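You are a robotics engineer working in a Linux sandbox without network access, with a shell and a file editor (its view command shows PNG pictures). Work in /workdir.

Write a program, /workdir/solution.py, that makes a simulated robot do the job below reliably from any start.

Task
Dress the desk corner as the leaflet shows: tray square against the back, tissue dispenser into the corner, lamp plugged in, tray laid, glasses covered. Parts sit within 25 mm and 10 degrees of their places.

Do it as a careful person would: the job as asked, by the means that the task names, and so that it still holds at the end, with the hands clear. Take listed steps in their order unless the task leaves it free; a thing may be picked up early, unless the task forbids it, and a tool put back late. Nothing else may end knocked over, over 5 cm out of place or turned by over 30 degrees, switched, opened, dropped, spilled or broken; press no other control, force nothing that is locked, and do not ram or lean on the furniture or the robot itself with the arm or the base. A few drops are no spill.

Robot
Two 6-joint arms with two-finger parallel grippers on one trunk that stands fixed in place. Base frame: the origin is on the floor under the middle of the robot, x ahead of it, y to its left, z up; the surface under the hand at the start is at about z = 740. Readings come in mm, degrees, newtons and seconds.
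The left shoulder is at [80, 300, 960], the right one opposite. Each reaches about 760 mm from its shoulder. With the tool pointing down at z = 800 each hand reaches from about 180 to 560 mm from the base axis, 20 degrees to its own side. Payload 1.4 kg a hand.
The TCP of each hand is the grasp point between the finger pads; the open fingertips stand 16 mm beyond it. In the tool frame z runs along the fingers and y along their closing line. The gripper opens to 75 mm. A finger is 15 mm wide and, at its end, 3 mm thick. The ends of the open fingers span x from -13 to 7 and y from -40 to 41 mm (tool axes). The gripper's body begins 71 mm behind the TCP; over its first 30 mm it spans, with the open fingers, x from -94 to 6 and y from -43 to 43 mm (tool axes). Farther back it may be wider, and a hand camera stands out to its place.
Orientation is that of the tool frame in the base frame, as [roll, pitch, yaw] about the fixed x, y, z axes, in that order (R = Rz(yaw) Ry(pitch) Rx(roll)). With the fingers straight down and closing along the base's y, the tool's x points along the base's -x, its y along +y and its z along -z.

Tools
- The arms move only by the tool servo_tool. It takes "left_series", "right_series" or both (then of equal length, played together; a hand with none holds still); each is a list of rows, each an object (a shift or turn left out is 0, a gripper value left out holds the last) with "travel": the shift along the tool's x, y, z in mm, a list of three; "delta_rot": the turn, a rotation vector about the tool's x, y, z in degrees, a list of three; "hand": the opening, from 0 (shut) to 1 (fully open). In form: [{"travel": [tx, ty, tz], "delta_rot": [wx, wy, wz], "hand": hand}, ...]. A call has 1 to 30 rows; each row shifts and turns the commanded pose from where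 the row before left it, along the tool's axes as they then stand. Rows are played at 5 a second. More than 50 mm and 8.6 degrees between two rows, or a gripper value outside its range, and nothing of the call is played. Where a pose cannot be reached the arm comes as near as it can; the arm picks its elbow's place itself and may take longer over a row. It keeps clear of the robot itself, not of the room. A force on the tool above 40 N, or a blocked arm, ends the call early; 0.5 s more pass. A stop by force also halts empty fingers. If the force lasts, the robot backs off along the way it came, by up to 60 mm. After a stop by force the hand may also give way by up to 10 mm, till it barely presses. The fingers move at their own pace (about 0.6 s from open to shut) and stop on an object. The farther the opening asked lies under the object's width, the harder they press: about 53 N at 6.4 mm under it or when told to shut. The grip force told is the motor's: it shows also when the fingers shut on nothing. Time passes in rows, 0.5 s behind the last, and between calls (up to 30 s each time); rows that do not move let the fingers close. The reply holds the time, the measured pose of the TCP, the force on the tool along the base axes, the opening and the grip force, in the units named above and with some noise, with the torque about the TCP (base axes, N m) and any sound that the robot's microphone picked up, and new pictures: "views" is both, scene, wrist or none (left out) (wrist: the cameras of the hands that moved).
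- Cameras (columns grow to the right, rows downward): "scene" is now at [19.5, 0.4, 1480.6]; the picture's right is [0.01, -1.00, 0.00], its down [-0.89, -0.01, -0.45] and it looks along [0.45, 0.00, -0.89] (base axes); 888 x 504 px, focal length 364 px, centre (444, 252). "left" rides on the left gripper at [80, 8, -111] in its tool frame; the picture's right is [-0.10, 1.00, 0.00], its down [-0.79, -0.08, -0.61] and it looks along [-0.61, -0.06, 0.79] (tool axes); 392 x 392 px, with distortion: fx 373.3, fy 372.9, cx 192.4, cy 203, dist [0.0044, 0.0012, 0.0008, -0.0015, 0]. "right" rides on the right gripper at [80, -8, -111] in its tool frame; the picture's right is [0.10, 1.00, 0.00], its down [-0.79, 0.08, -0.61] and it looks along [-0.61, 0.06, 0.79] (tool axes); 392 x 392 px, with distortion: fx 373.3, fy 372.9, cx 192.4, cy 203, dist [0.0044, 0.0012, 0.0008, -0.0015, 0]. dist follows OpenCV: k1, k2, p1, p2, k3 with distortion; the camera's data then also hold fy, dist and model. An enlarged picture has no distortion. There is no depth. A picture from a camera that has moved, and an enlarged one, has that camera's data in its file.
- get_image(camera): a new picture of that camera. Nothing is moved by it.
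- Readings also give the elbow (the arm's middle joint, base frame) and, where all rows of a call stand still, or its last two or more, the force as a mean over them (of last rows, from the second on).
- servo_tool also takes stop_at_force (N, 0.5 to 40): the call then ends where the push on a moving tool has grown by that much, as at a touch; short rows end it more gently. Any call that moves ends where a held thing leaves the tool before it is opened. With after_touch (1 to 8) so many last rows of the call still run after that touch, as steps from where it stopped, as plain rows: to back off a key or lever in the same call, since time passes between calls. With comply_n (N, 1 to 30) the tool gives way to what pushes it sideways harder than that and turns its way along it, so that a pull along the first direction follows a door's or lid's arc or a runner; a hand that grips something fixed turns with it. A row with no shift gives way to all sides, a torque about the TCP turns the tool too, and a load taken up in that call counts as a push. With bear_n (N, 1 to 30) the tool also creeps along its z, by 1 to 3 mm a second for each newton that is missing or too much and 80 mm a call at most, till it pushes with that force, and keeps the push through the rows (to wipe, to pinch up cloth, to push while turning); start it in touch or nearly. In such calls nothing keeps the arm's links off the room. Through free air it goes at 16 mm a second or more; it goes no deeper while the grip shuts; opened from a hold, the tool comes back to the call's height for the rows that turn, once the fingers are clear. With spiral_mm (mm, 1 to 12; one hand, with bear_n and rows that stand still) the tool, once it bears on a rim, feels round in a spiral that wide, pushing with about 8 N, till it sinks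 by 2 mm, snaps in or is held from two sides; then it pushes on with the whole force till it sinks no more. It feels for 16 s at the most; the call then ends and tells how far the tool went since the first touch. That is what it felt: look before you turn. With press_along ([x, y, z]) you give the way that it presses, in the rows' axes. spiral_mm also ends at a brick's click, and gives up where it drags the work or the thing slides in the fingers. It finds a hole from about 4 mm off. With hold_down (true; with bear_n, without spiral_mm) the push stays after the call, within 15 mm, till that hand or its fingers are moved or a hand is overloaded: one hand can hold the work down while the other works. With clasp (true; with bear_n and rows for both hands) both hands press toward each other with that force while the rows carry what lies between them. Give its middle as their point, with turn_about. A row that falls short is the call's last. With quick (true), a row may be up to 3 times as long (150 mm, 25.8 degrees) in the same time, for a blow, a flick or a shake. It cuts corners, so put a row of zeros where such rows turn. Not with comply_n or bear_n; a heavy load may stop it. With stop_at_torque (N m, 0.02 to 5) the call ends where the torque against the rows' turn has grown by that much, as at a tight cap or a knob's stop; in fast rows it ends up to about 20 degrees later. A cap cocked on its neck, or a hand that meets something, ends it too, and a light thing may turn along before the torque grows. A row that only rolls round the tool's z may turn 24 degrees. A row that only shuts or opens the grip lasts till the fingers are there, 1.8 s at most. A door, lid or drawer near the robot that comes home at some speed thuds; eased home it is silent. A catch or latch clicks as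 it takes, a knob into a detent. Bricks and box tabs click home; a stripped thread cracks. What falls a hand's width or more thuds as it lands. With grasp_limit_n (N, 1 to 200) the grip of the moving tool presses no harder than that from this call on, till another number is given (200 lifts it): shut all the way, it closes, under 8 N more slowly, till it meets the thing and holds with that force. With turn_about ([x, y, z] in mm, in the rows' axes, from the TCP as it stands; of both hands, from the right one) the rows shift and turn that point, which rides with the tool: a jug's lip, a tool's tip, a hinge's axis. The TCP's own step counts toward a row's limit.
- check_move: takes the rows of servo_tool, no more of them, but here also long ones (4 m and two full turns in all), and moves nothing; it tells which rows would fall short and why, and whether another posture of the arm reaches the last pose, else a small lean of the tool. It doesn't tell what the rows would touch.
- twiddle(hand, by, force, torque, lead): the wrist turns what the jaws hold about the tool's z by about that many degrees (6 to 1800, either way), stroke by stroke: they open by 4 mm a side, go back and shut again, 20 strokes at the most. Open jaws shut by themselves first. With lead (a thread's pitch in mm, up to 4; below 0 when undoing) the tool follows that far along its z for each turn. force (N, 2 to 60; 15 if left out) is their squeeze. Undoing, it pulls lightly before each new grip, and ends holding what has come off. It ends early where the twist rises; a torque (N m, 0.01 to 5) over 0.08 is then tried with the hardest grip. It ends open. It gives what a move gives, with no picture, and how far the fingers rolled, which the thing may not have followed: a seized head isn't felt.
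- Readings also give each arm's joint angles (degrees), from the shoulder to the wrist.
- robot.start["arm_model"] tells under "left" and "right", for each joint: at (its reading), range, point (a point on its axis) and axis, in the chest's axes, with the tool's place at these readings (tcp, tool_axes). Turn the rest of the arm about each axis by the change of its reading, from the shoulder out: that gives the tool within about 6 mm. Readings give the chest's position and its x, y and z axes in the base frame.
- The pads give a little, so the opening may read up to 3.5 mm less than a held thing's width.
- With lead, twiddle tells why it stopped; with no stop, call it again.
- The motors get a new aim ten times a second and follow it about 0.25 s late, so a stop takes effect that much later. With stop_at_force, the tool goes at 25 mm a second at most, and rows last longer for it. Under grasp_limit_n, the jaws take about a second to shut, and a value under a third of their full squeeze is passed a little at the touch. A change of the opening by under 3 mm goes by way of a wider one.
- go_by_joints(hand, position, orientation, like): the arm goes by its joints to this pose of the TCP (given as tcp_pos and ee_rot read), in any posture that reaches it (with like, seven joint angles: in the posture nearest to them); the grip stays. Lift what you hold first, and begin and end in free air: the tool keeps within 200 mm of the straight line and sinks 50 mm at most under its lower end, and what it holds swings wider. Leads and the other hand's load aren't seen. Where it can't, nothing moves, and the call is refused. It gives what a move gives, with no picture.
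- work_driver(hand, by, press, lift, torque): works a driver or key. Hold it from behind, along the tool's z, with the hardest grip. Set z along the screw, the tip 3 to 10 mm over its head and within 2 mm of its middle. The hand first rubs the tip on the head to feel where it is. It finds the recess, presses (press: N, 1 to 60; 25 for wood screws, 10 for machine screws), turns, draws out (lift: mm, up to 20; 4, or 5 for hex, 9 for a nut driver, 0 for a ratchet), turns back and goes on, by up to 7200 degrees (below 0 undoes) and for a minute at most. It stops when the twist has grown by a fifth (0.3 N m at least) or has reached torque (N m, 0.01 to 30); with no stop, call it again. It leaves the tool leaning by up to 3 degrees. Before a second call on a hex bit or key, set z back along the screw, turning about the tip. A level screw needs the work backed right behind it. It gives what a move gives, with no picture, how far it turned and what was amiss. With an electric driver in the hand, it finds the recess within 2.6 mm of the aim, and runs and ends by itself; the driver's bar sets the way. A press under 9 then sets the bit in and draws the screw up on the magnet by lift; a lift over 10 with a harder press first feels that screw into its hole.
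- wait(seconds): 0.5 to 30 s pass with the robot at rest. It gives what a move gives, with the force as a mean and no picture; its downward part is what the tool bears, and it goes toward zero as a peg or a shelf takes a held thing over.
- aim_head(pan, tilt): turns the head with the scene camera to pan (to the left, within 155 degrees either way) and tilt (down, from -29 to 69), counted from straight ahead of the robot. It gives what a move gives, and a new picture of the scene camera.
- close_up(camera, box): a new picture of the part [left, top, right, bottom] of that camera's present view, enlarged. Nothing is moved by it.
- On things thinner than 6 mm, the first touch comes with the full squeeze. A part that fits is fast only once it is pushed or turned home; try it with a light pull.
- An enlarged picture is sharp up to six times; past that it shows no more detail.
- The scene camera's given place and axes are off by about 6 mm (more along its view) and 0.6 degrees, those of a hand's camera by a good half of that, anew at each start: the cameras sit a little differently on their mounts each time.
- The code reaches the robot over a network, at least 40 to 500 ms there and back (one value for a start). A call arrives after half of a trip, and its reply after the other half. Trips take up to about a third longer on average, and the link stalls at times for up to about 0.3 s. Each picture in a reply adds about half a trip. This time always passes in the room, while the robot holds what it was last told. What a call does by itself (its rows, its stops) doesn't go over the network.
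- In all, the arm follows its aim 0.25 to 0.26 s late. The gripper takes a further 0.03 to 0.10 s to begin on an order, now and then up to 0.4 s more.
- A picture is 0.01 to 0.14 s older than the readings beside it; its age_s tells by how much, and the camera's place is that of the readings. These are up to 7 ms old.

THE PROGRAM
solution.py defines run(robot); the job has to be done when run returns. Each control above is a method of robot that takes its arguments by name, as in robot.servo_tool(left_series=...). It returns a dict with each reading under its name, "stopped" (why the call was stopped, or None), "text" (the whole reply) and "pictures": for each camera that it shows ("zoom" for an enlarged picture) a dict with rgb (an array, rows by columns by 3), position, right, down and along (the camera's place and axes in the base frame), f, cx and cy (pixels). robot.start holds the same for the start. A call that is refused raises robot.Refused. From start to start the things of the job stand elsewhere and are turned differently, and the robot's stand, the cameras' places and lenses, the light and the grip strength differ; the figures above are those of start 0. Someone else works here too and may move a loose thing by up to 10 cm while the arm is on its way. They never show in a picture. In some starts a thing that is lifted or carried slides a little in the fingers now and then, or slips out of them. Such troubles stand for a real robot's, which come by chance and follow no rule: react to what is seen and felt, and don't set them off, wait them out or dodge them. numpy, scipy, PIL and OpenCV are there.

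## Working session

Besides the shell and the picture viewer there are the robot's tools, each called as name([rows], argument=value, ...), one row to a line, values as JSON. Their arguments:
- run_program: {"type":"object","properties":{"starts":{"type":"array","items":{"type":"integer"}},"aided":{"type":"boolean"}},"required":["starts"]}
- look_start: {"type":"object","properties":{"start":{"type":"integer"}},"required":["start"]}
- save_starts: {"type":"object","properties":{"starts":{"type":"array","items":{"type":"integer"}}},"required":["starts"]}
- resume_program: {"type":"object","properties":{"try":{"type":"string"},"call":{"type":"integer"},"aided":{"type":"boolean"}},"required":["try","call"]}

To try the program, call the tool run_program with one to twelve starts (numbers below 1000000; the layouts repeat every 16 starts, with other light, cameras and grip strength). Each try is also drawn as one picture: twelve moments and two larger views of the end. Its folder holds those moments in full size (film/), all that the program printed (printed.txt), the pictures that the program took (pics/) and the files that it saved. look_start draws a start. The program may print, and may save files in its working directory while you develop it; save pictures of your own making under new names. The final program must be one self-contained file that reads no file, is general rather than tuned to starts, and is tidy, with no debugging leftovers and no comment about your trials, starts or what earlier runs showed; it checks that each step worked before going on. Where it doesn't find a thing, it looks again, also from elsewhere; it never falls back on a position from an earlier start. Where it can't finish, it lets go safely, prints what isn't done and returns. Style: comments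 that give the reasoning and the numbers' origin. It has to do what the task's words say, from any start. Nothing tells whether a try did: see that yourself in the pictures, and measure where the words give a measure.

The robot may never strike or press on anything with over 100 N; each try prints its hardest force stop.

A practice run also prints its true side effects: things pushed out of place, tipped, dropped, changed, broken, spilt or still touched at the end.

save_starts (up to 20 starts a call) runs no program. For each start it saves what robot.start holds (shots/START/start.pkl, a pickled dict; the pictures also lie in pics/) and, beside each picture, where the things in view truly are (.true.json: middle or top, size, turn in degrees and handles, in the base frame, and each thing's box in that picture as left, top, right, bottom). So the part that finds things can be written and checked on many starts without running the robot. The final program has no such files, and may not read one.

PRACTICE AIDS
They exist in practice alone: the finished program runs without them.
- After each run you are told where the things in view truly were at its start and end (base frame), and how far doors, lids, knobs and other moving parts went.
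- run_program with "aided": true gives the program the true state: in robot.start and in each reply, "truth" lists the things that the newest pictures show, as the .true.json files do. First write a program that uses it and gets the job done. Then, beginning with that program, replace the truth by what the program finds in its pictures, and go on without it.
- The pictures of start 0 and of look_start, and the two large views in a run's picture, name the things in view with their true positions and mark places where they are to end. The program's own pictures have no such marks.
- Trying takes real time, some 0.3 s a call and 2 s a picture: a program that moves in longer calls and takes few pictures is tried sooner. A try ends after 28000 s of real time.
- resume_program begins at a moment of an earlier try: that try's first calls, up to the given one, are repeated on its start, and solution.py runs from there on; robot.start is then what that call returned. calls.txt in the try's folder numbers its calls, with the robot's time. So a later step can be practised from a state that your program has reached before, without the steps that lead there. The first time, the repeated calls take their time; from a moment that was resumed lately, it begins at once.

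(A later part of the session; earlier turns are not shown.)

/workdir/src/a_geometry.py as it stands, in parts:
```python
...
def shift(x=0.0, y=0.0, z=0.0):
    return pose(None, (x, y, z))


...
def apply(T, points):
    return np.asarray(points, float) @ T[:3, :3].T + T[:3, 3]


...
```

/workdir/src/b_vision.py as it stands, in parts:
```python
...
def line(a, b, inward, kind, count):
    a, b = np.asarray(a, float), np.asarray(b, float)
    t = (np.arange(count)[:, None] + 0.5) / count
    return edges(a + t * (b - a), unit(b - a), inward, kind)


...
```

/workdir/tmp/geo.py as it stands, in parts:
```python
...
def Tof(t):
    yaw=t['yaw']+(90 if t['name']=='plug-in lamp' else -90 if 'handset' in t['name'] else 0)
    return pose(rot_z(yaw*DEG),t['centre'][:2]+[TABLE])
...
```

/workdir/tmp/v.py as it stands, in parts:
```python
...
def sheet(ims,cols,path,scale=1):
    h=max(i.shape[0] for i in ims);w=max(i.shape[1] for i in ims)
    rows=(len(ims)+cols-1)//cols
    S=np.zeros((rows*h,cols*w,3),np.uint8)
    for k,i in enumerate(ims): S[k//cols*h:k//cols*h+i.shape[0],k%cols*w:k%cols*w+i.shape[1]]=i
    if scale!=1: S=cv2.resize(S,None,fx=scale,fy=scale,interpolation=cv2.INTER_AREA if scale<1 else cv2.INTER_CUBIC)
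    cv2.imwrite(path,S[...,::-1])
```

```bash
cd /workdir && cat tmp/geo.py tmp/fing.py tmp/hp.py tmp/km.py tmp/km2.py tmp/v.py; cat solution.py | tail -60
```

```text
import sys;sys.path.insert(0,'tmp')
from v import *
exec(open('src/a_geometry.py').read()+open('src/b_vision.py').read())
TABLE=740
D0=dict(tr_z=17,tr_r=25,tr_x=164,tr_y=133.5,ti_r=3,ti_a=67,ti_b=19,ti_x=114,ti_y=54,ti_h=58,co_ring=23,co_top=29,co_bot=30.5,cap_r=15,cap_z0=123,bo_r=24.5,bo_foot=23,bo_w=65,bo_wb=42,bo_b=32,
 tu_top=27,tu_bot=23,bd_h=160,bd_t=20,bd_l=390,bd_r=210,bd_s=140,so_z=81,so_t=8,so_w=43,so_r=25.5,so_e=11.1,so_l=-9,so_y=9.5,so_er=3.9,so_lr=3,
 pl_x=155,pl_y=410,la_x0=-14,la_x1=12,la_r=4,re_r=4,re_h=17,re_w=14.5)
def models(name,eye,d):
    if name=='guest tray': return rounded(d['tr_x'],d['tr_y'],d['tr_r'],d['tr_z'],DARK,12)
    if name=='tissue dispenser': return np.vstack([block((-d['ti_x'],-d['ti_y'],0),(d['ti_x'],d['ti_y'],d['ti_h']),d['ti_r'],eye,BRIGHT,10),ring(d['ti_a'],d['ti_h'],DARK,32,ry=d['ti_b'])])
    if name=='glass cover': return np.vstack([ring(d['co_ring']+.5,17,DARK),arc(d['co_top'],17,eye,BRIGHT,False),arc(d['co_bot'],0,eye,BRIGHT)])
    if name=='mini water bottle': return np.vstack([arc(d['cap_r'],137,eye,COOL,False),arc(d['cap_r'],d['cap_z0'],eye,COOL),flanks(d['bo_r'],10,d['bo_r'],80,eye,COOL,10),arc(d['bo_foot'],0,eye,COOL),arc(d['bo_r'],d['bo_w'],eye,DARK),arc(d['bo_r'],d['bo_wb'],eye,BRIGHT),arc(d['bo_r'],d['bo_b'],eye,COOL)])
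    if name=='small tumbler': return np.vstack([arc(d['tu_top'],82,eye,COOL,False),arc(d['tu_bot'],0,eye,COOL),flanks(d['tu_bot'],0,d['tu_top'],82,eye,COOL,12)])
    if name=='plug-in lamp': return block((d['la_x0'],-21,0),(d['la_x1'],21,62),d['la_r'],eye,BRIGHT,4)
    if name=='television handset': return np.vstack([block((-88,-21,0),(88,21,d['re_h']),d['re_r'],eye,DARK,8),placed(shift(d['re_w']),rounded(6,6,1,19,BRIGHT,4))])
def corner(d):
    h,t,l,r,s=[d[k] for k in('bd_h','bd_t','bd_l','bd_r','bd_s')]
    F=pose(np.array([[0,0,-1],[0,1,0],[1,0,0.]]),(-d['so_t'],0,d['so_z']))
    return np.vstack([line((0,-r,h),(0,l,h),(1,0,0),BRIGHT,40),line((t,-r,h),(t,l,h),(-1,0,0),ANY,40),line((0,-r,0),(0,l,0),(0,0,1),DARK,40),
      line((0,-r,0),(0,-r,h),(0,1,0),DARK,14),line((0,l,0),(0,l,h),(0,1,0),ANY,10),line((-s,l,h),(0,l,h),(0,1,0),BRIGHT,12),line((-s,l+t,h),(0,l+t,h),(0,-1,0),ANY,12),line((-s,l,0),(0,l,0),(0,1,0),DARK,12),line((-s,l+t,0),(-s,l+t,h),(0,-1,0),ANY,12),
      placed(F,np.vstack([ring(d['so_r'],0,BRIGHT),placed(shift(d['so_e']),ring(d['so_er'],0,DARK,10))]+[placed(shift(d['so_l'],k*d['so_y']),ring(d['so_lr'],0,DARK,10)) for k in(-1,1)])),
      line((0,-38,d['so_z']+d['so_w']),(0,38,d['so_z']+d['so_w']),(0,0,-1),DARK,8),line((-d['so_t']+1,-38,d['so_z']-d['so_w']),(-d['so_t']+1,38,d['so_z']-d['so_w']),(0,0,1),DARK,8)]+[line((-d['so_t']+1,k*d['so_w'],d['so_z']-38),(-d['so_t']+1,k*d['so_w'],d['so_z']+38),(0,-k,0),DARK,8) for k in(-1,1)])
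def plate(d):
    x,y=d['pl_x'],d['pl_y']
    return np.vstack([line((x,-y,890),(x,y,890),(-1,0,0),DARK,40)]+[line((x-30,k*y,890),(x,k*y,890),(0,-k,0),DARK,8) for k in(-1,1)])
def Tof(t):
    yaw=t['yaw']+(90 if t['name']=='plug-in lamp' else -90 if 'handset' in t['name'] else 0)
    return pose(rot_z(yaw*DEG),t['centre'][:2]+[TABLE])
def draw(v,E,T=None,col=(255,0,0),im=None):
    im=v.rgb.copy() if im is None else im
    for u in v.project(E[v.sees(E[:,:3],(),T),:3],T): cv2.circle(im,(int(u[0]*16),int(u[1]*16)),16,col,-1,cv2.LINE_AA,4)
    return im
if __name__=='__main__':
  res=[];cams={}
  try: D0.update(pickle.load(open('tmp/dims.pkl','rb')))
  except: pass
  for s in map(int,sys.argv[1:]):
    L=pickle.load(open(f'data/log{s}.pkl','rb'))
    tr=[r for t,r in L if t=='scene'][0]['truth']; tr=[t for t in tr if t['name']!='leaflet']
    for t in tr:
        if 'handset' in t['name']: t['yaw']+=180
    V=[View(r['pictures']['zoom']) for t,r in L if t in('tile','socket','lamp')]
    # camera first, by coarse shift on tiles
    v=V[1]; E=np.vstack([placed(Tof(t),models(t['name'],apply(inv(Tof(t)),v.eye),D0)) for t in tr]); E=E[v.sees(E[:,:3])]
    px,n=in_picture(v,E); g=np.stack(np.meshgrid(np.arange(-24,25,1.5),np.arange(-24,25,1.5)),-1).reshape(-1,2)
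    b=g[edge_scores(v,px+g[:,None],n,E[:,9].astype(int),2).mean(1).argmax()]
    x=np.array([0,0,0,b[1]/v.f,-b[0]/v.f,0])
    def m(x): 
        T=v.given@twist(x); return [(w,T,np.vstack([placed(Tof(t),models(t['name'],apply(inv(Tof(t)),v.eye),D0)) for t in tr]),[]) for w in V[:3]]
    f=fit_edges(m,x,[6]*3+[.01]*3,[10,6,4,3]); c=f.x
    # socket
    w=V[3]; w.T=w.given@twist(c); g=w.rgb.mean(2); nl,lab,st,ce=cv2.connectedComponentsWithStats((g>g.max()*.75).astype(np.uint8)); 
    sc=[st[k,4]*(g[max(0,st[k,1]-15),int(ce[k,0])]<45) for k in range(1,nl)]; P=w.on_level(ce[1+np.argmax(sc)],821)
    keys=list(D0); nt=len(tr)
    def m(x):
        d=dict(zip(keys,x[9:])); T=v.given@twist(x[:6]); y=x[9+len(keys):].reshape(-1,3)
        Ts=[Tof(t)@pose(rot_z(y[k,2]),(y[k,0],y[k,1],0)) for k,t in enumerate(tr)]
        E=np.vstack([placed(A,models(t['name'],apply(inv(A),v.eye),d)) for A,t in zip(Ts,tr)]+[placed(pose(rot_z(x[8]),(x[6],x[7],TABLE)),corner(d)),plate(d)])
        return [(w,T,E,[]) for w in V]
    x0=np.r_[c,P[0]+8,P[1],0,[D0[k] for k in keys],[0,0,0]*nt]
    sp=np.r_[[6]*3+[.01]*3,5,5,.02,[3 if k!='pl_y' else 10 for k in keys],np.ravel([[.3,.3,.005] if 'lamp' not in t['name'] else [.3,.3,.005] for t in tr])]
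    f=fit_edges(m,x0,sp,[12,8,5,3,2.5])
    print(s,f.x[:3].round(1),(f.x[3:6]/DEG).round(2),f.x[6:8].round(1),round(f.x[8]/DEG,2),round(f.share,2))
    res.append(f.x[9:9+len(keys)])
    y=f.x[9+len(keys):].reshape(-1,3)
    cams[s]=dict(cam=f.x[:6],corner=pose(rot_z(f.x[8]),(f.x[6],f.x[7],TABLE)),things=[(t['name'],Tof(t)@pose(rot_z(y[k,2]),(y[k,0],y[k,1],0))) for k,t in enumerate(tr)])
    if len(res)==1: sheet([draw(w,E,T) for w,T,E,_ in m(f.x)][:4],2,'tmp/a.png')
  res=np.array(res); print(' '.join(f'{k}={a:.1f}~{b:.1f}' for k,a,b in zip(keys,np.median(res,0),res.std(0))))
  if len(res)>5: pickle.dump(dict(zip(keys,np.median(res,0))),open('tmp/dims.pkl','wb')); pickle.dump(cams,open('tmp/cams.pkl','wb'))
import sys;sys.path.insert(0,'tmp')
from geo import *
SIGN={'left':1,'right':-1}
def read(r,side): return pose(Rotation.from_euler('xyz',r[side+'_ee_rot'],degrees=True).as_matrix(),r[side+'_tcp_pos'])
STARTS=(0,1,2,3,4,5,6,7,8,9,10,11,13,14)
def finger_edges(F,w):
    A1,A2,A3,B0,B1,B2,B3,C0=F
    out=[]
    for s in(-1,1):
        q=lambda p:np.array([p[0],s*(p[1]+w/2),p[2]])
        def seg(a,b,inw,n,t0=.1,t1=.9): a,b=q(a),q(b); return line(a+(b-a)*t0,a+(b-a)*t1,inw,DARK,n)
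        out+=[seg(B1,B2,(0,-s,0),12),seg(B2,B3,(0,-s,0),16,.1,.6),seg(B0,B1,(0,0,-1),4,.1,.7)]
        out+=[seg(A1,A2,(0,s,0),12,.2,.9)] if w>20 else []
    return np.vstack(out)
if __name__=='__main__':
  F=np.array([[-11.4,0,7.5],[-51.7,2.6,-36.4],[0,0,0],[6.7,0,14.3],[6.5,2.7,14.7],[6.7,7.4,-12.5],[6.8,24.1,-52.6],[0,0,0]],float)
  C=[];M0={'left':[],'right':[]}
  for s in STARTS:
    L=pickle.load(open(f'data/log{s}.pkl','rb'))
    for side in SIGN:
        R=[r for t,r in L if t==side]; R=R[:3]+[r for r in R if r[side+'_grip_width']<30]
        V=[(View(r['pictures'][side]),r[side+'_grip_width'] if r[side+'_grip_width']>5 else -2.1) for r in R]
        M0[side]+=[twist_of(inv(read(r,side))@v.given) for r,(v,w) in zip(R,V)]
        C.append([s,side,V,np.zeros(6)])
  M0={k:twist(np.mean(v,0)) for k,v in M0.items()}; print({k:(twist_of(v).round(4),v[:3,:3].round(4)) for k,v in M0.items()})
  print([round(w,1) for c in C[:6] for v,w in c[2]])
  for it in range(8):
    for c in C:
        f=fit_edges(lambda x:[(v,M0[c[1]]@twist(x),finger_edges(F,w),[]) for v,w in c[2]],c[3],[2]*3+[.004]*3,[16,10,5,3] if it<2 else [4,2.5],prior=np.zeros(6)); c[3]=f.x; c[4:]=[f.share]
    mean=np.mean([M0[c[1]][:3,:3]@c[3][:3] for c in C],0)*[1,0,1]
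    for c in C: c[3][:3]-=M0[c[1]][:3,:3].T@mean
    F=F-mean
    def m(x):
        G=x.reshape(-1,3); E={}
        return [(v,M0[c[1]]@twist(c[3]),E.setdefault(round(w,1),finger_edges(G,w)),[]) for c in C for v,w in c[2]]
    sp=np.full(F.shape,.7); sp[3,1]=.01
    F=fit_edges(m,F.ravel(),sp.ravel(),[5,3]).x.reshape(-1,3)
    print(it,mean.round(2),np.mean([c[4] for c in C]).round(2))
  print(F.round(2).tolist()); X=np.array([c[3] for c in C]); print(X.mean(0).round(3),X.std(0).round(4),[round(c[4],2) for c in C])
  pickle.dump((F,M0,{(c[0],c[1]):c[3] for c in C}),open('tmp/fing.pkl','wb'))
  ims=[]
  for c in C[:2]:
    for v,w in (c[2][0],c[2][-1]): ims.append(cv2.resize(draw(v,finger_edges(F,w),M0[c[1]]@twist(c[3]))[130:,:],None,fx=2,fy=2))
  sheet(ims,2,'tmp/a.png',.8)
import sys;sys.path.insert(0,'tmp')
from fing import *
F,M0,MX=pickle.load(open('tmp/fing.pkl','rb')); D=pickle.load(open('tmp/dims.pkl','rb')); cams=pickle.load(open('tmp/cams.pkl','rb'))
D.update(tr_z=17,tr_x=163.8,tr_y=133,co_bot=30.5)
from scipy.spatial import ConvexHull
def hull(P):
    e=np.unique(ConvexHull(P).equations.round(4),axis=0); return Solid(e[:,:3],-e[:,3])
def screens(w,M):
    out=[hull(apply(inv(M),[(x,y,z) for x in(-90,7) for y in(-70,70) for z in(-66,-100)]))]
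    for s in(-1,1):
        out.append(hull(apply(inv(M),[(x,s*(y+w/2),z) for x,y,z in[(9,-1.5,18),(9,5,18),(-13,-1.5,12),(9,10,-12),(-35,-1.5,-12),(9,-1.5,-12)]])))
        out.append(hull(apply(inv(M),[(x,s*(y+w/2),z) for x,y,z in[(9,-1.5,-10),(9,9,-10),(-34,-1.5,-10),(9,28,-52),(9,28,-70),(-85,0,-70),(9,0,-70)]])))
    return out
SOL={'guest tray':box((-160,-130,0),(160,130,5)),'tissue dispenser':box((-114,-54,0),(114,54,58)),'glass cover':cone(30,0,30,17),'mini water bottle':cone(25,0,24,137),'small tumbler':cone(24,0,27,82),'plug-in lamp':box((-28,-21,0),(28,21,62)),'television handset':box((-88,-21,0),(88,21,19))}
out=[];ims=[]
for s in STARTS:
    L=pickle.load(open(f'data/log{s}.pkl','rb')); C=cams[s]
    walls=[box((2,-208,0),(18,408,163)).at(C['corner']),box((-138,392,0),(18,408,163)).at(C['corner'])]
    sol=[SOL[n].at(T) for n,T in C['things']]
    for side in SIGN:
      M=M0[side]@twist(MX[s,side])
      for k,r in enumerate([r for t,r in L if t==side]):
        v=View(r['pictures'][side]); v.screens=screens(r[side+'_grip_width'],M); T0=read(r,side); v.T=T0@M
        parts=[(placed(T,models(n,apply(inv(T),v.eye),D)),walls+sol[:j]+sol[j+1:]) for j,(n,T) in enumerate(C['things'])]+[(placed(C['corner'],corner(D)),walls+sol)]
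        E=np.vstack([e[~np.any([o.hides(v.eye,e[:,:3]) for o in so],0)] for e,so in parts])
        E=E[v.sees(E[:,:3],border=-60)] if False else E
        best=(-1,None)
        Ev=E[v.sees(E[:,:3])]
        if len(Ev)<25: continue
        cand=[]
        for roll in np.arange(-6,6.1,1.5)*DEG:
            T=v.T@pose(rot_z(roll)); px,n=in_picture(v,Ev,T); g=np.stack(np.meshgrid(np.arange(-36,37,3.),np.arange(-36,37,3.)),-1).reshape(-1,2)
            sc=edge_scores(v,px+g[:,None],n,Ev[:,9].astype(int),2.5).mean(1); b=g[sc.argmax()]; cand.append((sc.max(),T@twist([0,0,0,b[1]/v.f,-b[0]/v.f,0])))
        fits=[]
        for sc,T in sorted(cand,key=lambda c:-c[0])[:3]:
            f=fit_edges(lambda x:[(v,T0@twist(x)@M,E,[])],twist_of(inv(T0)@T@inv(M)),[12]*3+[.08]*3,[10,7,5,3,2.5,2],prior=np.zeros(6)); fits.append(f)
        f=max(fits,key=lambda f:f.share)
        cov=np.linalg.inv(f.information/.3**2+np.diag([1e-3]*3+[10]*3))
        out.append(dict(s=s,side=side,k=k,r={a:b for a,b in r.items() if a!='pictures'},x=f.x,info=f.information,share=f.share,n=f.seen,T0=T0))
        if s in(0,6): print(s,side,k,f.x[:3].round(1),(f.x[3:]/DEG).round(1),round(f.share,2),f.seen,np.sqrt(np.diag(cov))[:3].round(1))
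        if s==0: ims.append(draw(v,E,T0@twist(f.x)@M))
pickle.dump(out,open('tmp/hp.pkl','wb')); sheet(ims[::2],5,'tmp/a.png',.8)
import sys;sys.path.insert(0,'tmp')
from geo import *
import base0 as B
from scipy.optimize import least_squares
np.set_printoptions(linewidth=200,suppress=True)
O=[o for o in pickle.load(open('tmp/hp.pkl','rb')) if o['share']>.8 and o['n']>100]
def jac(side,q):
    T=B.fk(side,q); return np.array([twist_of(inv(T)@B.fk(side,q+np.eye(6)[k]*1e-5))/1e-5 for k in range(6)]).T
def height(q):
    a,b,c=q[1],q[1]+q[2],q[1]+q[2]+q[3]
    e=rot_y(a)@[0,0,264]; w=e+rot_y(b)@[-60,0,245]; W=w+rot_y(c)@[0,0,73.8]; R=rot_y(c)@rot_x(q[4])@rot_z(q[5])
    return (1.2*e[2]*.5+1.0*(e[2]+w[2])/2+.45*w[2]+.4*W[2]+.7*(W+R@[0,0,70])[2])*9.81e-3
def torque(q): return -np.array([(height(q+np.eye(6)[k]*1e-5)-height(q))/1e-5 for k in range(6)])
for o in O:
    o['q']=B.joints(o['r'],o['side']); o['J']=jac(o['side'],o['q']); o['dq']=np.linalg.solve(o['J'],o['x']); o['tau']=torque(o['q'])
    o['lag']=np.sign(B.ik(o['side'],o['r']['cmd'][o['side']])-o['q'])
if __name__=='__main__':
  for o in O:
    if o['s'] in(0,3): print(o['s'],o['side'][0],o['k'],(o['q']/DEG).round(0),(o['dq']/DEG).round(1),o['tau'].round(1)[1:5])
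  G=sorted({(o['s'],o['side']) for o in O})
  res=[]
  for g in G:
    A=[o for o in O if (o['s'],o['side'])==g]; m=np.mean([o['dq'] for o in A],0)
    for o in A: o['res']=o['dq']-m; o['dt']=o['tau']-np.mean([a['tau'] for a in A],0)
    res.append(m)
  print('offset mean',(np.mean(res,0)/DEG).round(2),'std',(np.std(res,0)/DEG).round(2))
  print('resid',(np.std([o['res'] for o in O],0)/DEG).round(2), np.std([o['J']@o['res'] for o in O],0).round(3))
import sys;sys.path.insert(0,'tmp')
from km import *
from scipy.optimize import minimize
def frames(side,q):
    T=shift(60,300*B.SIGN[side],960); out=[T]
    for A in (pose(rot_z(q[0]))@shift(20),pose(rot_y(q[1]))@shift(0,0,264),pose(rot_y(q[2]))@shift(-60,0,245),pose(rot_y(q[3]))@shift(0,0,73.8),pose(rot_x(q[4])),pose(rot_z(q[5]))@shift(44,0,166.5)):
        T=T@A; out.append(T)
    return out
def adj(A):
    R,p=A[:3,:3],A[:3,3]; K=np.array([[0,-p[2],p[1]],[p[2],0,-p[0]],[-p[1],p[0],0]]); return np.block([[R,K@R],[np.zeros((3,3)),R]])
S=np.r_[1,1,1,[1/DEG]*3]
names=[]
def basis(o):
    Fr=frames(o['side'],o['q']); J=o['J']*DEG; q=o['q']; cols=[];nm=[]
    def add(n,c): cols.append(c); nm.append(n)
    for j in range(6): add(f'off{j}',J[:,j])
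    for j in range(6): add(f'gain{j}',J[:,j]*(q[j]-[0,.4,1.4,1.1,0,0][j]))
    for j in range(6): add(f'quad{j}',J[:,j]*(q[j]-[0,.4,1.4,1.1,0,0][j])**2)
    for j in range(1,5): add(f'sag{j}',J[:,j]*o['tau'][j]/[0,8,5,.5,.5][j])
    for j in range(6): add(f'lag{j}',J[:,j]*o['lag'][j])
    for k in (0,1,2,3,4,6):
        A=adj(inv(Fr[6])@Fr[k])/S
        for a in range(6):
            if (k,a) in[(0,5),(1,4),(2,4),(3,4),(4,3),(6,5)]: continue
            add(f'f{k}'+'xyzabc'[a],A[:,a])
    names[:]=nm
    return np.array(cols).T*S[:,None]
G=sorted({(o['s'],o['side']) for o in O}); data=[]
for g in G:
    A=[o for o in O if (o['s'],o['side'])==g]
    data.append((np.vstack([basis(o) for o in A]),np.concatenate([o['x']*S for o in A]),[np.linalg.inv(o['info']/.7**2+np.diag([1e-3]*3+[10]*3))*np.outer(S,S) for o in A]))
from scipy.linalg import block_diag
n=len(names); var=np.ones(n); mu=np.zeros(n); floor=np.array([.3,.3,.3,.01,.01,.01])
for it in range(300):
    Ms=[];Vs=[];rs=[];Hs=0;gs=0
    for X,y,Cs in data:
        N=block_diag(*[c+np.diag(floor) for c in Cs]); K=np.linalg.inv(N+(X*var)@X.T); Hs=Hs+X.T@K@X; gs=gs+X.T@K@y
        a=K@(y-X@mu); Ms.append(var*(X.T@a)); Vs.append(var*np.einsum('ij,ik,kj->j',X,K,X,optimize=True)); rs.append((a.reshape(-1,6)**2,np.diag(K).reshape(-1,6)))
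    free=np.array([k[:3] in('sag','lag') for k in names])
    mu=np.linalg.solve(Hs+np.diag(np.where(free,1,1e6)),gs)
    var=np.maximum((np.array(Ms)**2).sum(0)/np.array(Vs).sum(0),1e-8)
    floor=floor*(np.vstack([r[0] for r in rs]).sum(0)/np.vstack([r[1] for r in rs]).sum(0))**.5
print(' '.join(f'{k}:{m:.2f}~{v**.5:.2f}' for k,m,v in zip(names,mu,var) if v>.003 or abs(m)>.03)); print('floor',np.sqrt(floor).round(2))
E=[]
for X,y,Cs in data:
    N=block_diag(*[c+np.diag(floor) for c in Cs]); K=np.linalg.inv(N+(X*var)@X.T); a=K@(y-X@mu)
    for i in range(0,len(y),6): E.append(np.linalg.solve(K[i:i+6,i:i+6],a[i:i+6]))
print('loo',np.std(E,0).round(2),np.median(np.abs(E),0).round(2),len(E))
import pickle,sys,cv2,numpy as np
def sheet(ims,cols,path,scale=1):
    h=max(i.shape[0] for i in ims);w=max(i.shape[1] for i in ims)
    rows=(len(ims)+cols-1)//cols
    S=np.zeros((rows*h,cols*w,3),np.uint8)
    for k,i in enumerate(ims): S[k//cols*h:k//cols*h+i.shape[0],k%cols*w:k%cols*w+i.shape[1]]=i
    if scale!=1: S=cv2.resize(S,None,fx=scale,fy=scale,interpolation=cv2.INTER_AREA if scale<1 else cv2.INTER_CUBIC)
    cv2.imwrite(path,S[...,::-1])
def read(r,side):
    return pose(Rot.from_euler('xyz',r[side+'_ee_rot'],degrees=True).as_matrix(),r[side+'_tcp_pos'])
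def tool(p,az=0,lean=0):
    return pose(rz(az*RAD)@ry(np.pi-lean*RAD),p)
def rows_of(Ts):
    out=[]
    for A,B in zip(Ts,Ts[1:]):
        D=np.linalg.inv(A)@B
        out.append({'travel':D[:3,3].tolist(),'delta_rot':Rot.from_matrix(D[:3,:3]).as_rotvec(degrees=True).tolist()})
    return out
def jpath(side,q0,q1,step=35,turn=7):
    n=1
    while True:
        Ts=[fk(side,q0+(q1-q0)*t) for t in np.linspace(0,1,n+1)]
        rows=rows_of(Ts)
        if all(np.linalg.norm(r['travel'])<step and np.linalg.norm(r['delta_rot'])<turn for r in rows): return Ts
        n+=1
def diff(A,B):
    return (B[:3,3]-A[:3,3]).round(1),Rot.from_matrix(B[:3,:3]@A[:3,:3].T).as_rotvec(degrees=True).round(1)
def run(robot):
    r=robot.start; tr={t['name']:t for t in r['truth']}
    cmd={s:read(r,s) for s in SIGN}
    qc={s:joints(r,s) for s in SIGN}
    np.set_printoptions(suppress=True,linewidth=200)
    def send(side,Ts,hand=None,pad=0,**k):
        nonlocal r
        rows=rows_of([cmd[side]]+Ts)+[{}]*pad
        if hand is not None: rows[0]['hand']=hand
        for i in range(0,len(rows),30): r=robot.servo_tool(**{side+'_series':rows[i:i+30]},**k)
        cmd[side]=Ts[-1]
        if r['stopped']: print('STOP',r['stopped']); cmd[side]=read(r,side)
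    def go(side,T,**k): send(side,jpath(side,joints(r,side),ik(side,T))[1:],**k)
    def lin(side,T,n,**k):
        A=cmd[side]; v=Rot.from_matrix(A[:3,:3].T@T[:3,:3]).as_rotvec()
        send(side,[pose(A[:3,:3]@Rot.from_rotvec(v*t).as_matrix(),A[:3,3]+t*(T[:3,3]-A[:3,3])) for t in np.arange(1,n+1)/n],**k)
    def show(tag,side,name=None):
        t=[(t['centre'],t['yaw'],t['tilt']) for t in robot.get_image(camera='scene')['truth'] if t['name']==name] if name else ''
        print(tag,r[side+'_tcp_pos'],diff(cmd[side],read(r,side))[0],r[side+'_wrist_force'],r[side+'_grip_width'],t)
    T=tool([450,-150,950],20,20); go('right',T); q=ik('right',T)
    for d in list(np.arange(.2,1.3,.2))+list(np.arange(1.0,-1.3,-.2)):
        send('right',[fk('right',q+d*RAD)],pad=1); print(round(d,1),((ik('right',read(r,'right'))-q)/RAD).round(2))
    go('right',tool([300,-400,1000],0,0))
    c=np.array(tr['tissue dispenser']['centre']); yaw=tr['tissue dispenser']['yaw']
    go('left',tool(c+[0,0,100],0,0),hand=0)
    lin('left',tool(c+[0,0,20],0,0),20,stop_at_force=12); show('slot','left','tissue dispenser')
    lin('left',tool(c+[0,0,100],0,0),5,hand=1); lin('left',tool(c+[0,0,60],0,0),5)
    lin('left',tool(c+[0,0,35],0,0),10,pad=2); show('press','left','tissue dispenser')
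    lin('left',tool(c+[-40,0,35],0,0),10,pad=2); show('drag','left','tissue dispenser')
    lin('left',tool(c+[-40,0,35],20,0),10,pad=2); show('turn','left','tissue dispenser')
    lin('left',tool(c+[-40,40,35],20,0),10,pad=2); show('drag','left','tissue dispenser')
    lin('left',tool(c+[-40,40,160],20,0),10); go('left',tool([300,400,1000],0,0))
    c=np.array(tr['guest tray']['centre'])
    go('right',tool(c+[0,0,200],0,0)); lin('right',tool(c+[0,0,30],0,0),10)
    lin('right',tool(c+[0,0,0],0,0),10,pad=2); show('press','right','guest tray')
    lin('right',tool(c+[-30,0,0],0,0),10,pad=2); show('drag','right','guest tray')
    lin('right',tool(c+[-30,0,0],20,0),10,pad=2); show('turn','right','guest tray')
    lin('right',tool(c+[-30,0,-8],20,0),10,pad=2); show('press','right','guest tray')
    lin('right',tool(c+[-30,0,-8],-10,0),10,pad=2); show('turn','right','guest tray')
    lin('right',tool(c+[0,20,-8],-10,0),10,pad=2); show('drag','right','guest tray')
    lin('right',tool(c+[0,20,150],-10,0),10,pad=2); show('up','right','guest tray')
```

View /workdir/start0/pics/000_scene.png

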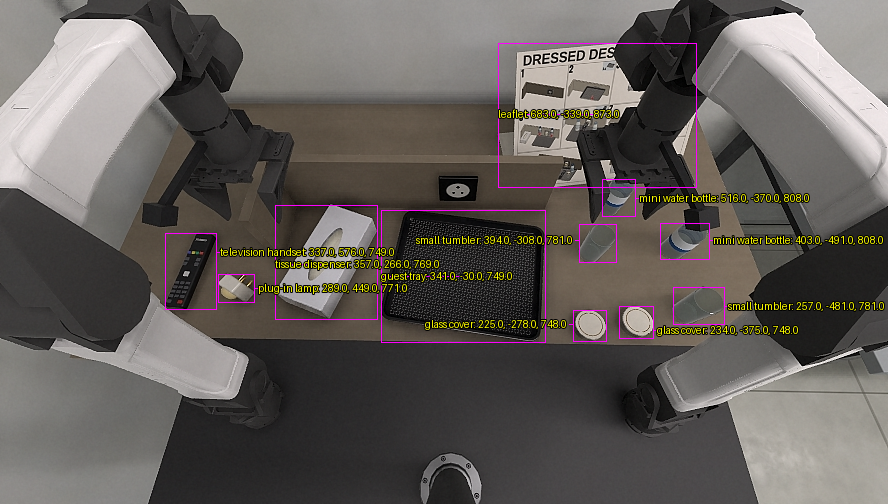

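```bash
cd /workdir && cat tmp/plan.py; python3 - <<'E'
import pickle,sys
sys.path.insert(0,'tmp')
from v import *
L=pickle.load(open('data/log0.pkl','rb'))
print([t for t,r in L])
r=[r for t,r in L if t=='plan'][0]
cv2.imwrite('tmp/a.png',cv2.resize(r['pictures']['zoom']['rgb'],None,fx=1.6,fy=1.6,interpolation=cv2.INTER_CUBIC)[...,::-1])
print(r['text'][:600])
print(L[0][1]['truth'])
E
ls shots/12 shots/15; ls runs
```

```text
import sys;sys.path.insert(0,'tmp')
from v import *
def get(s): return [r['pictures']['zoom']['rgb'] for t,r in pickle.load(open(f'data/log{s}.pkl','rb')) if t=='plan'][0]
ref=get(2)
H=cv2.getPerspectiveTransform(np.float32([[140,197],[727,203],[648,452],[86,436]]),np.float32([[0,0],[1600,0],[1600,700],[0,700]]))
R=cv2.warpPerspective(ref,H,(1600,700),flags=cv2.INTER_CUBIC)
sift=cv2.SIFT_create();k0,d0=sift.detectAndCompute(ref,None)
acc=[]
for s in (0,1,2,3,4,5,6,7,8,9,10,11,13,14):
    im=get(s);k,d=sift.detectAndCompute(im,None)
    m=[a for a,b in cv2.BFMatcher().knnMatch(d,d0,k=2) if a.distance<.75*b.distance]
    G,inl=cv2.findHomography(np.float32([k[a.queryIdx].pt for a in m]),np.float32([k0[a.trainIdx].pt for a in m]),cv2.RANSAC,2)
    w=cv2.warpPerspective(im,H@G,(1600,700),flags=cv2.INTER_CUBIC).astype(float); acc.append(w/np.median(w[300:600,600:700],(0,1))*200)
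A=np.median(acc,0).clip(0,255).astype(np.uint8)
for x in range(0,1600,100): cv2.line(A,(x,0),(x,12),(255,0,0),1); cv2.putText(A,str(x),(x+2,24),0,.4,(255,0,0))
for y in range(0,700,100): cv2.line(A,(0,y),(12,y),(255,0,0),1); cv2.putText(A,str(y),(14,y+4),0,.4,(255,0,0))
cv2.imwrite('tmp/a.png',A[...,::-1])
['start', 'scene', 'tile', 'tile', 'tile', 'socket', 'plan', 'lamp', 'left', 'left', 'left', 'left', 'left', 'left', 'left', 'left', 'left', 'right', 'right', 'right', 'right', 'right', 'right', 'right', 'right', 'right']
6.68 times; it has an f, cx and cy of its own
[{'name': 'guest tray', 'centre': [341.0, -30.0, 749.0], 'size': [328.0, 267.0, 18.0], 'yaw': -98.0, 'tilt': 0, 'foot_top_z': [740.0, 758.0]}, {'name': 'tissue dispenser', 'centre': [357.0, 266.0, 769.0], 'size': [228.0, 108.0, 58.0], 'yaw': -20.0, 'tilt': 0, 'foot_top_z': [740.0, 798.0]}, {'name': 'mini water bottle', 'centre': [403.0, -491.0, 808.0], 'size': [49.0, 49.0, 137.0], 'yaw': 53.0, 'tilt': 0, 'foot_top_z': [740.0, 877.0]}, {'name': 'small tumbler', 'centre': [394.0, -308.0, 781.0], 'size': [54.0, 53.0, 82.0], 'yaw': 101.0, 'tilt': 0, 'foot_top_z': [740.0, 822.0]}, {'name': 'glass cover', 'centre': [225.0, -278.0, 748.0], 'size': [61.0, 60.0, 17.0], 'yaw': 73.0, 'tilt': 0, 'foot_top_z': [740.0, 757.0]}, {'name': 'mini water bottle', 'centre': [516.0, -370.0, 808.0], 'size': [49.0, 49.0, 137.0], 'yaw': 84.0, 'tilt': 0, 'foot_top_z': [740.0, 877.0]}, {'name': 'small tumbler', 'centre': [257.0, -481.0, 781.0], 'size': [54.0, 53.0, 82.0], 'yaw': -46.0, 'tilt': 0, 'foot_top_z': [740.0, 822.0]}, {'name': 'glass cover', 'centre': [234.0, -375.0, 748.0], 'size': [61.0, 60.0, 17.0], 'yaw': 99.0, 'tilt': 0, 'foot_top_z': [740.0, 757.0]}, {'name': 'television handset', 'centre': [337.0, 576.0, 749.0], 'size':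 [42.0, 176.0, 19.0], 'yaw': 86.0, 'tilt': 0, 'foot_top_z': [740.0, 759.0]}, {'name': 'plug-in lamp', 'centre': [289.0, 449.0, 771.0], 'size': [42.0, 62.0, 57.0], 'yaw': -121.0, 'tilt': 90, 'foot_top_z': [740.0, 802.0]}, {'name': 'leaflet', 'centre': [683.0, -339.0, 873.0], 'size': [420.0, 193.0, 265.0], 'yaw': -82.0, 'tilt': 0, 'foot_top_z': [740.0, 1005.0]}]
shots/12:
pics
start.pkl

shots/15:
pics
start.pkl
002_start1
003_start1
004_start1
005_start4
006_start0
006_start6
007_start1
007_start10
007_start11
007_start13
007_start14
007_start2
007_start3
007_start4
007_start5
007_start7
007_start8
007_start9
008_start0
009_start3
```

View /workdir/tmp/a.png

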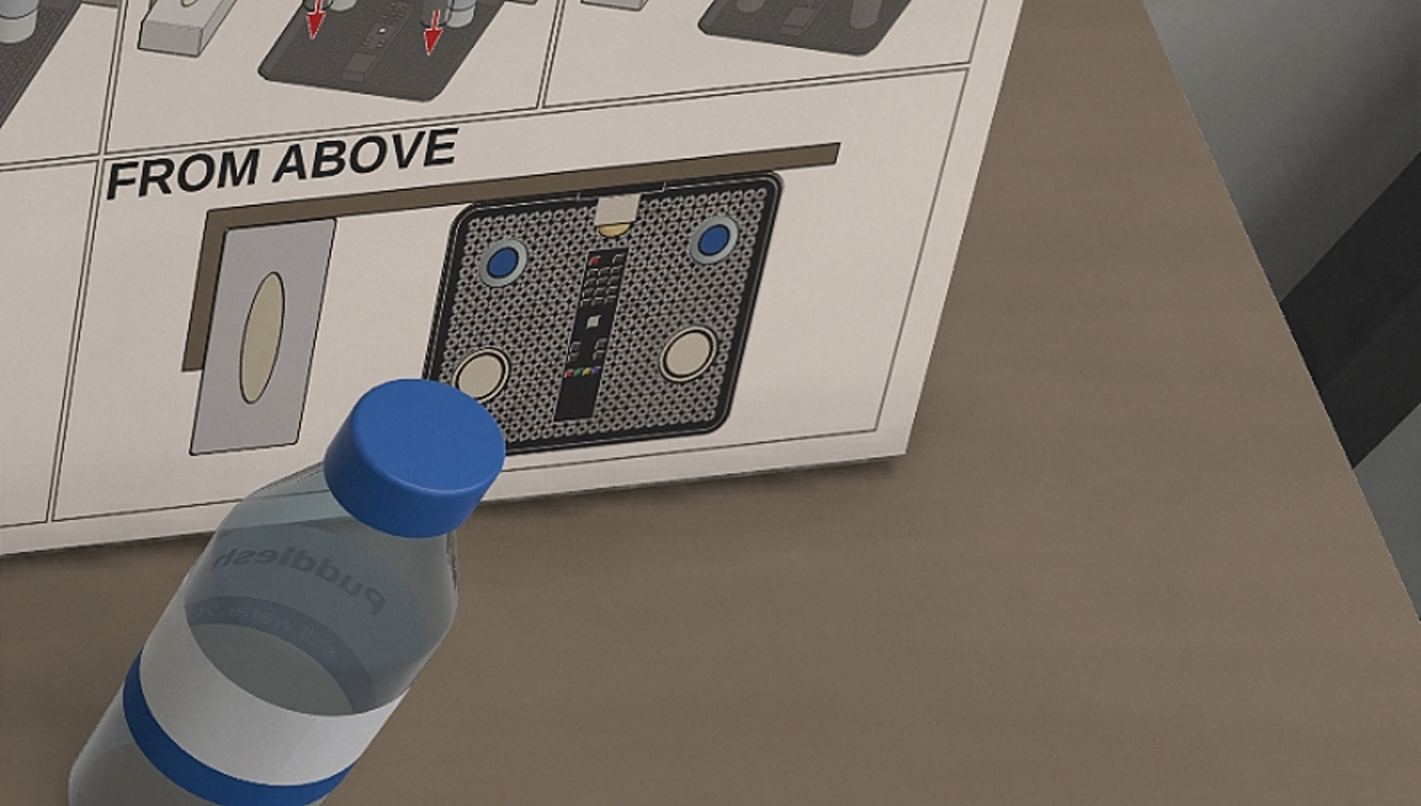

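```bash
cd /workdir && cat > tmp/lay.py <<'E'
import sys,json,glob;sys.path.insert(0,'tmp')
from geo import *
cams=pickle.load(open('tmp/cams.pkl','rb'))
ims=[]
for s in range(16):
    im=np.full((250,480,3),255,np.uint8)
    P=lambda p:(int(240-p[1]*.3),int(245-p[0]*.27))
    def poly(T,hx,hy,c,x0=0): cv2.polylines(im,[np.array([P(apply(T,[a*hx+x0,b*hy,0])) for a,b in((1,1),(1,-1),(-1,-1),(-1,1))])],True,c,1,cv2.LINE_AA)
    tr={}
    for f in glob.glob(f'shots/{s}/pics/*.true.json'):
        j=json.load(open(f)); j=j if isinstance(j,list) else j.get('things',j)
        for t in j: tr[t['name'],tuple(t['centre'])]=t
    if s in cams:
        C=cams[s]['corner']; poly(C@shift(10,100),10,310,(120,80,30)); poly(C@shift(-70,400),70,10,(120,80,30))
        for t,r in pickle.load(open(f'data/log{s}.pkl','rb')):
            if t in('start','scene'):
              for t in r['truth']: tr[t['name'],tuple(t['centre'])]=t
    poly(shift(70),85,410,(150,150,150))
    for t in tr.values():
        T=Tof(t);n=t['name']
        if 'tray' in n: poly(T,164,133,(0,0,0))
        elif 'tissue' in n: poly(T,114,54,(0,150,0))
        elif 'handset' in n: poly(T,88,21,(0,0,0)); cv2.circle(im,P(apply(T,[-77,0,0])),3,(255,0,0),-1)
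        elif 'lamp' in n: poly(T,14,21,(255,150,0)); cv2.line(im,P(T[:3,3]),P(apply(T,[35,0,0])),(255,0,0))
        elif 'leaf' in n: poly(T,210,96,(200,0,200))
        else: cv2.circle(im,P(T[:3,3]),8,{'m':(0,0,255),'s':(0,200,200),'g':(200,180,0)}[n[0]],1,cv2.LINE_AA)
    for y in(300,-300): cv2.circle(im,P((60,y)),3,(0,0,0),-1)
    cv2.putText(im,str(s),(5,20),0,.7,(0,0,0),2); cv2.rectangle(im,(0,0),(479,249),(0,0,0))
    ims.append(im)
sheet(ims,4,'tmp/a.png')
E
python3 tmp/lay.py
```

```text
(no output)
```

View /workdir/tmp/a.png

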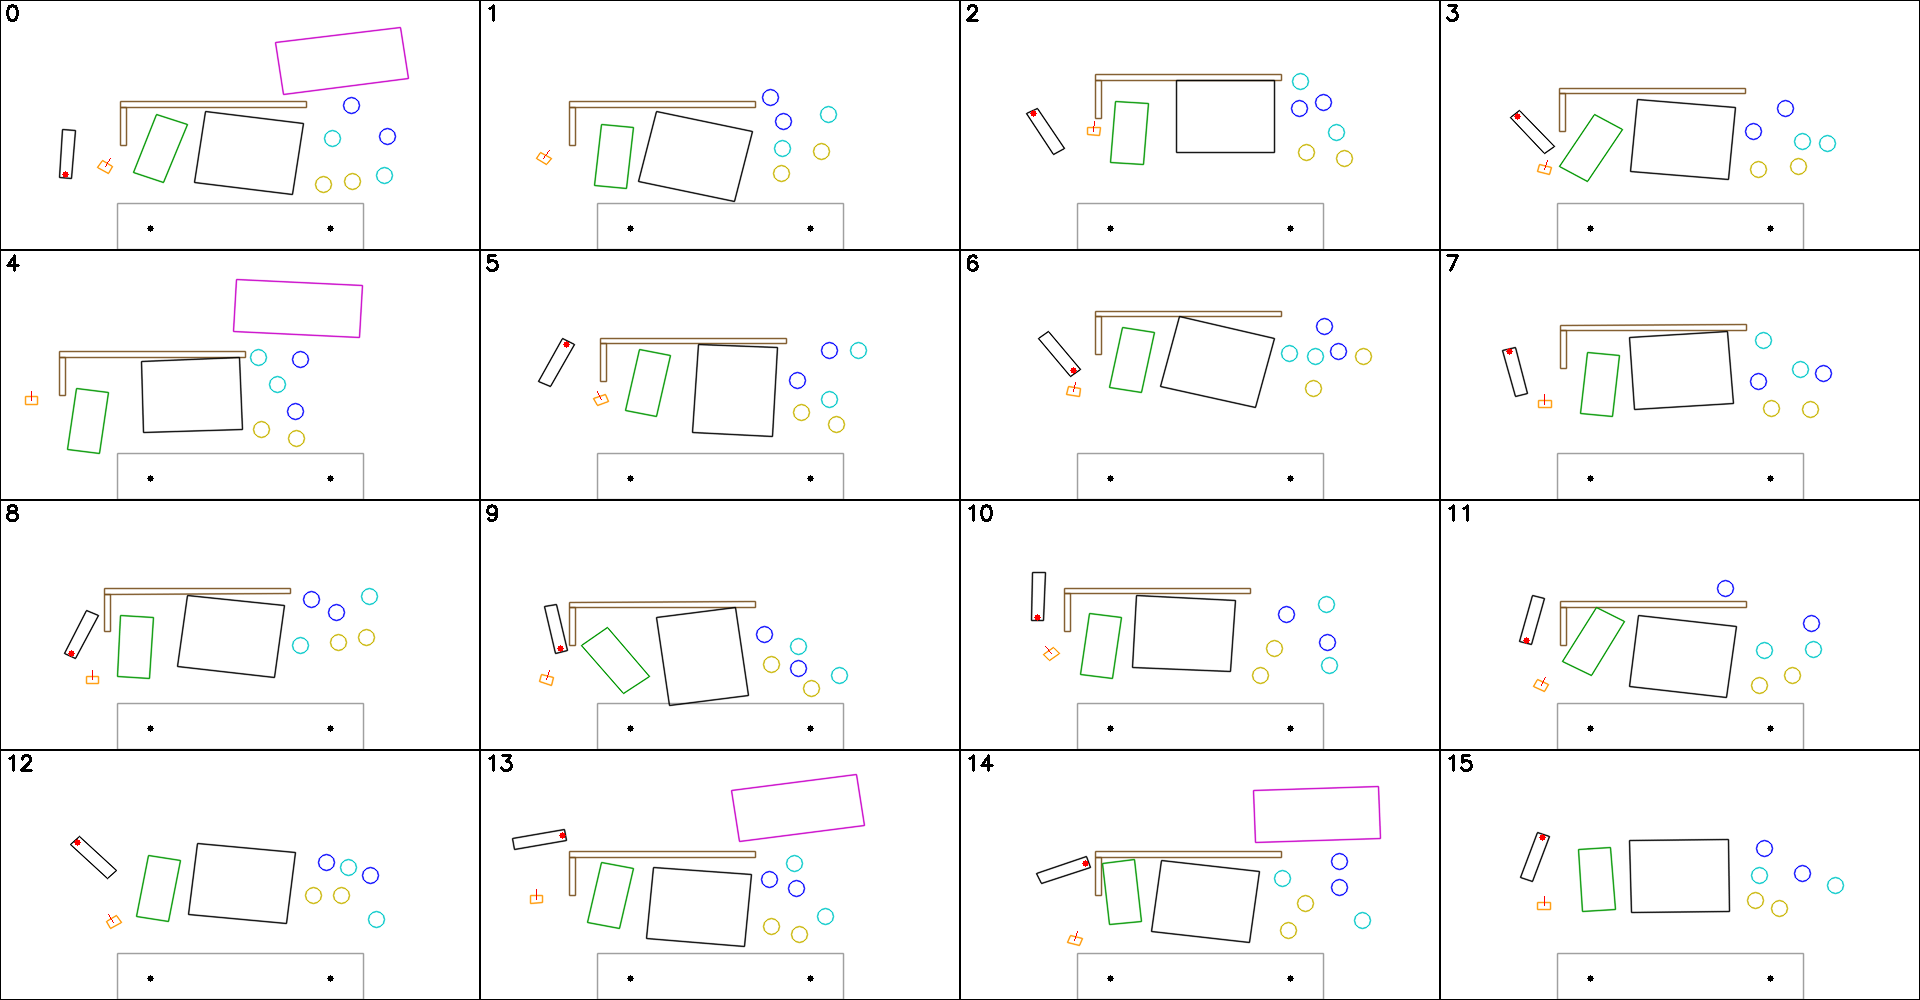

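```bash
cd /workdir && python3 - <<'E'
import pickle,sys
sys.path.insert(0,'tmp')
from v import *
ims=[]
for s in (1,4,6,9,11,13):
    L=pickle.load(open(f'data/log{s}.pkl','rb'))
    r=[r for t,r in L if t=='scene'][0]
    p=r['pictures']['scene']; ims.append(p['rgb'][60:400]); print(s,p['f'],np.round(p['position']),[round(r['pictures']['zoom']['f']) for t,r in L if t=='tile'])
sheet(ims,2,'tmp/a.png')
ims=[]
for s in (0,9):
    L=pickle.load(open(f'data/log{s}.pkl','rb'))
    for side in('left','right'):
        ims+=[r['pictures'][side]['rgb'] for t,r in L if t==side][0:9:2]
sheet(ims,5,'tmp/b.png',.85)
E
```

```text
1 303.1 [  24.    0. 1484.] [853, 849, 849]
4 414.1 [  24.    0. 1484.] [884, 884, 884]
6 383.7 [  24.   -0. 1484.] [982, 982, 982]
9 317.2 [  24.    0. 1485.] [850, 850, 850]
11 346.8 [  23.   -0. 1484.] [853, 853, 853]
13 343.4 [  24.    0. 1484.] [852, 848, 848]
```

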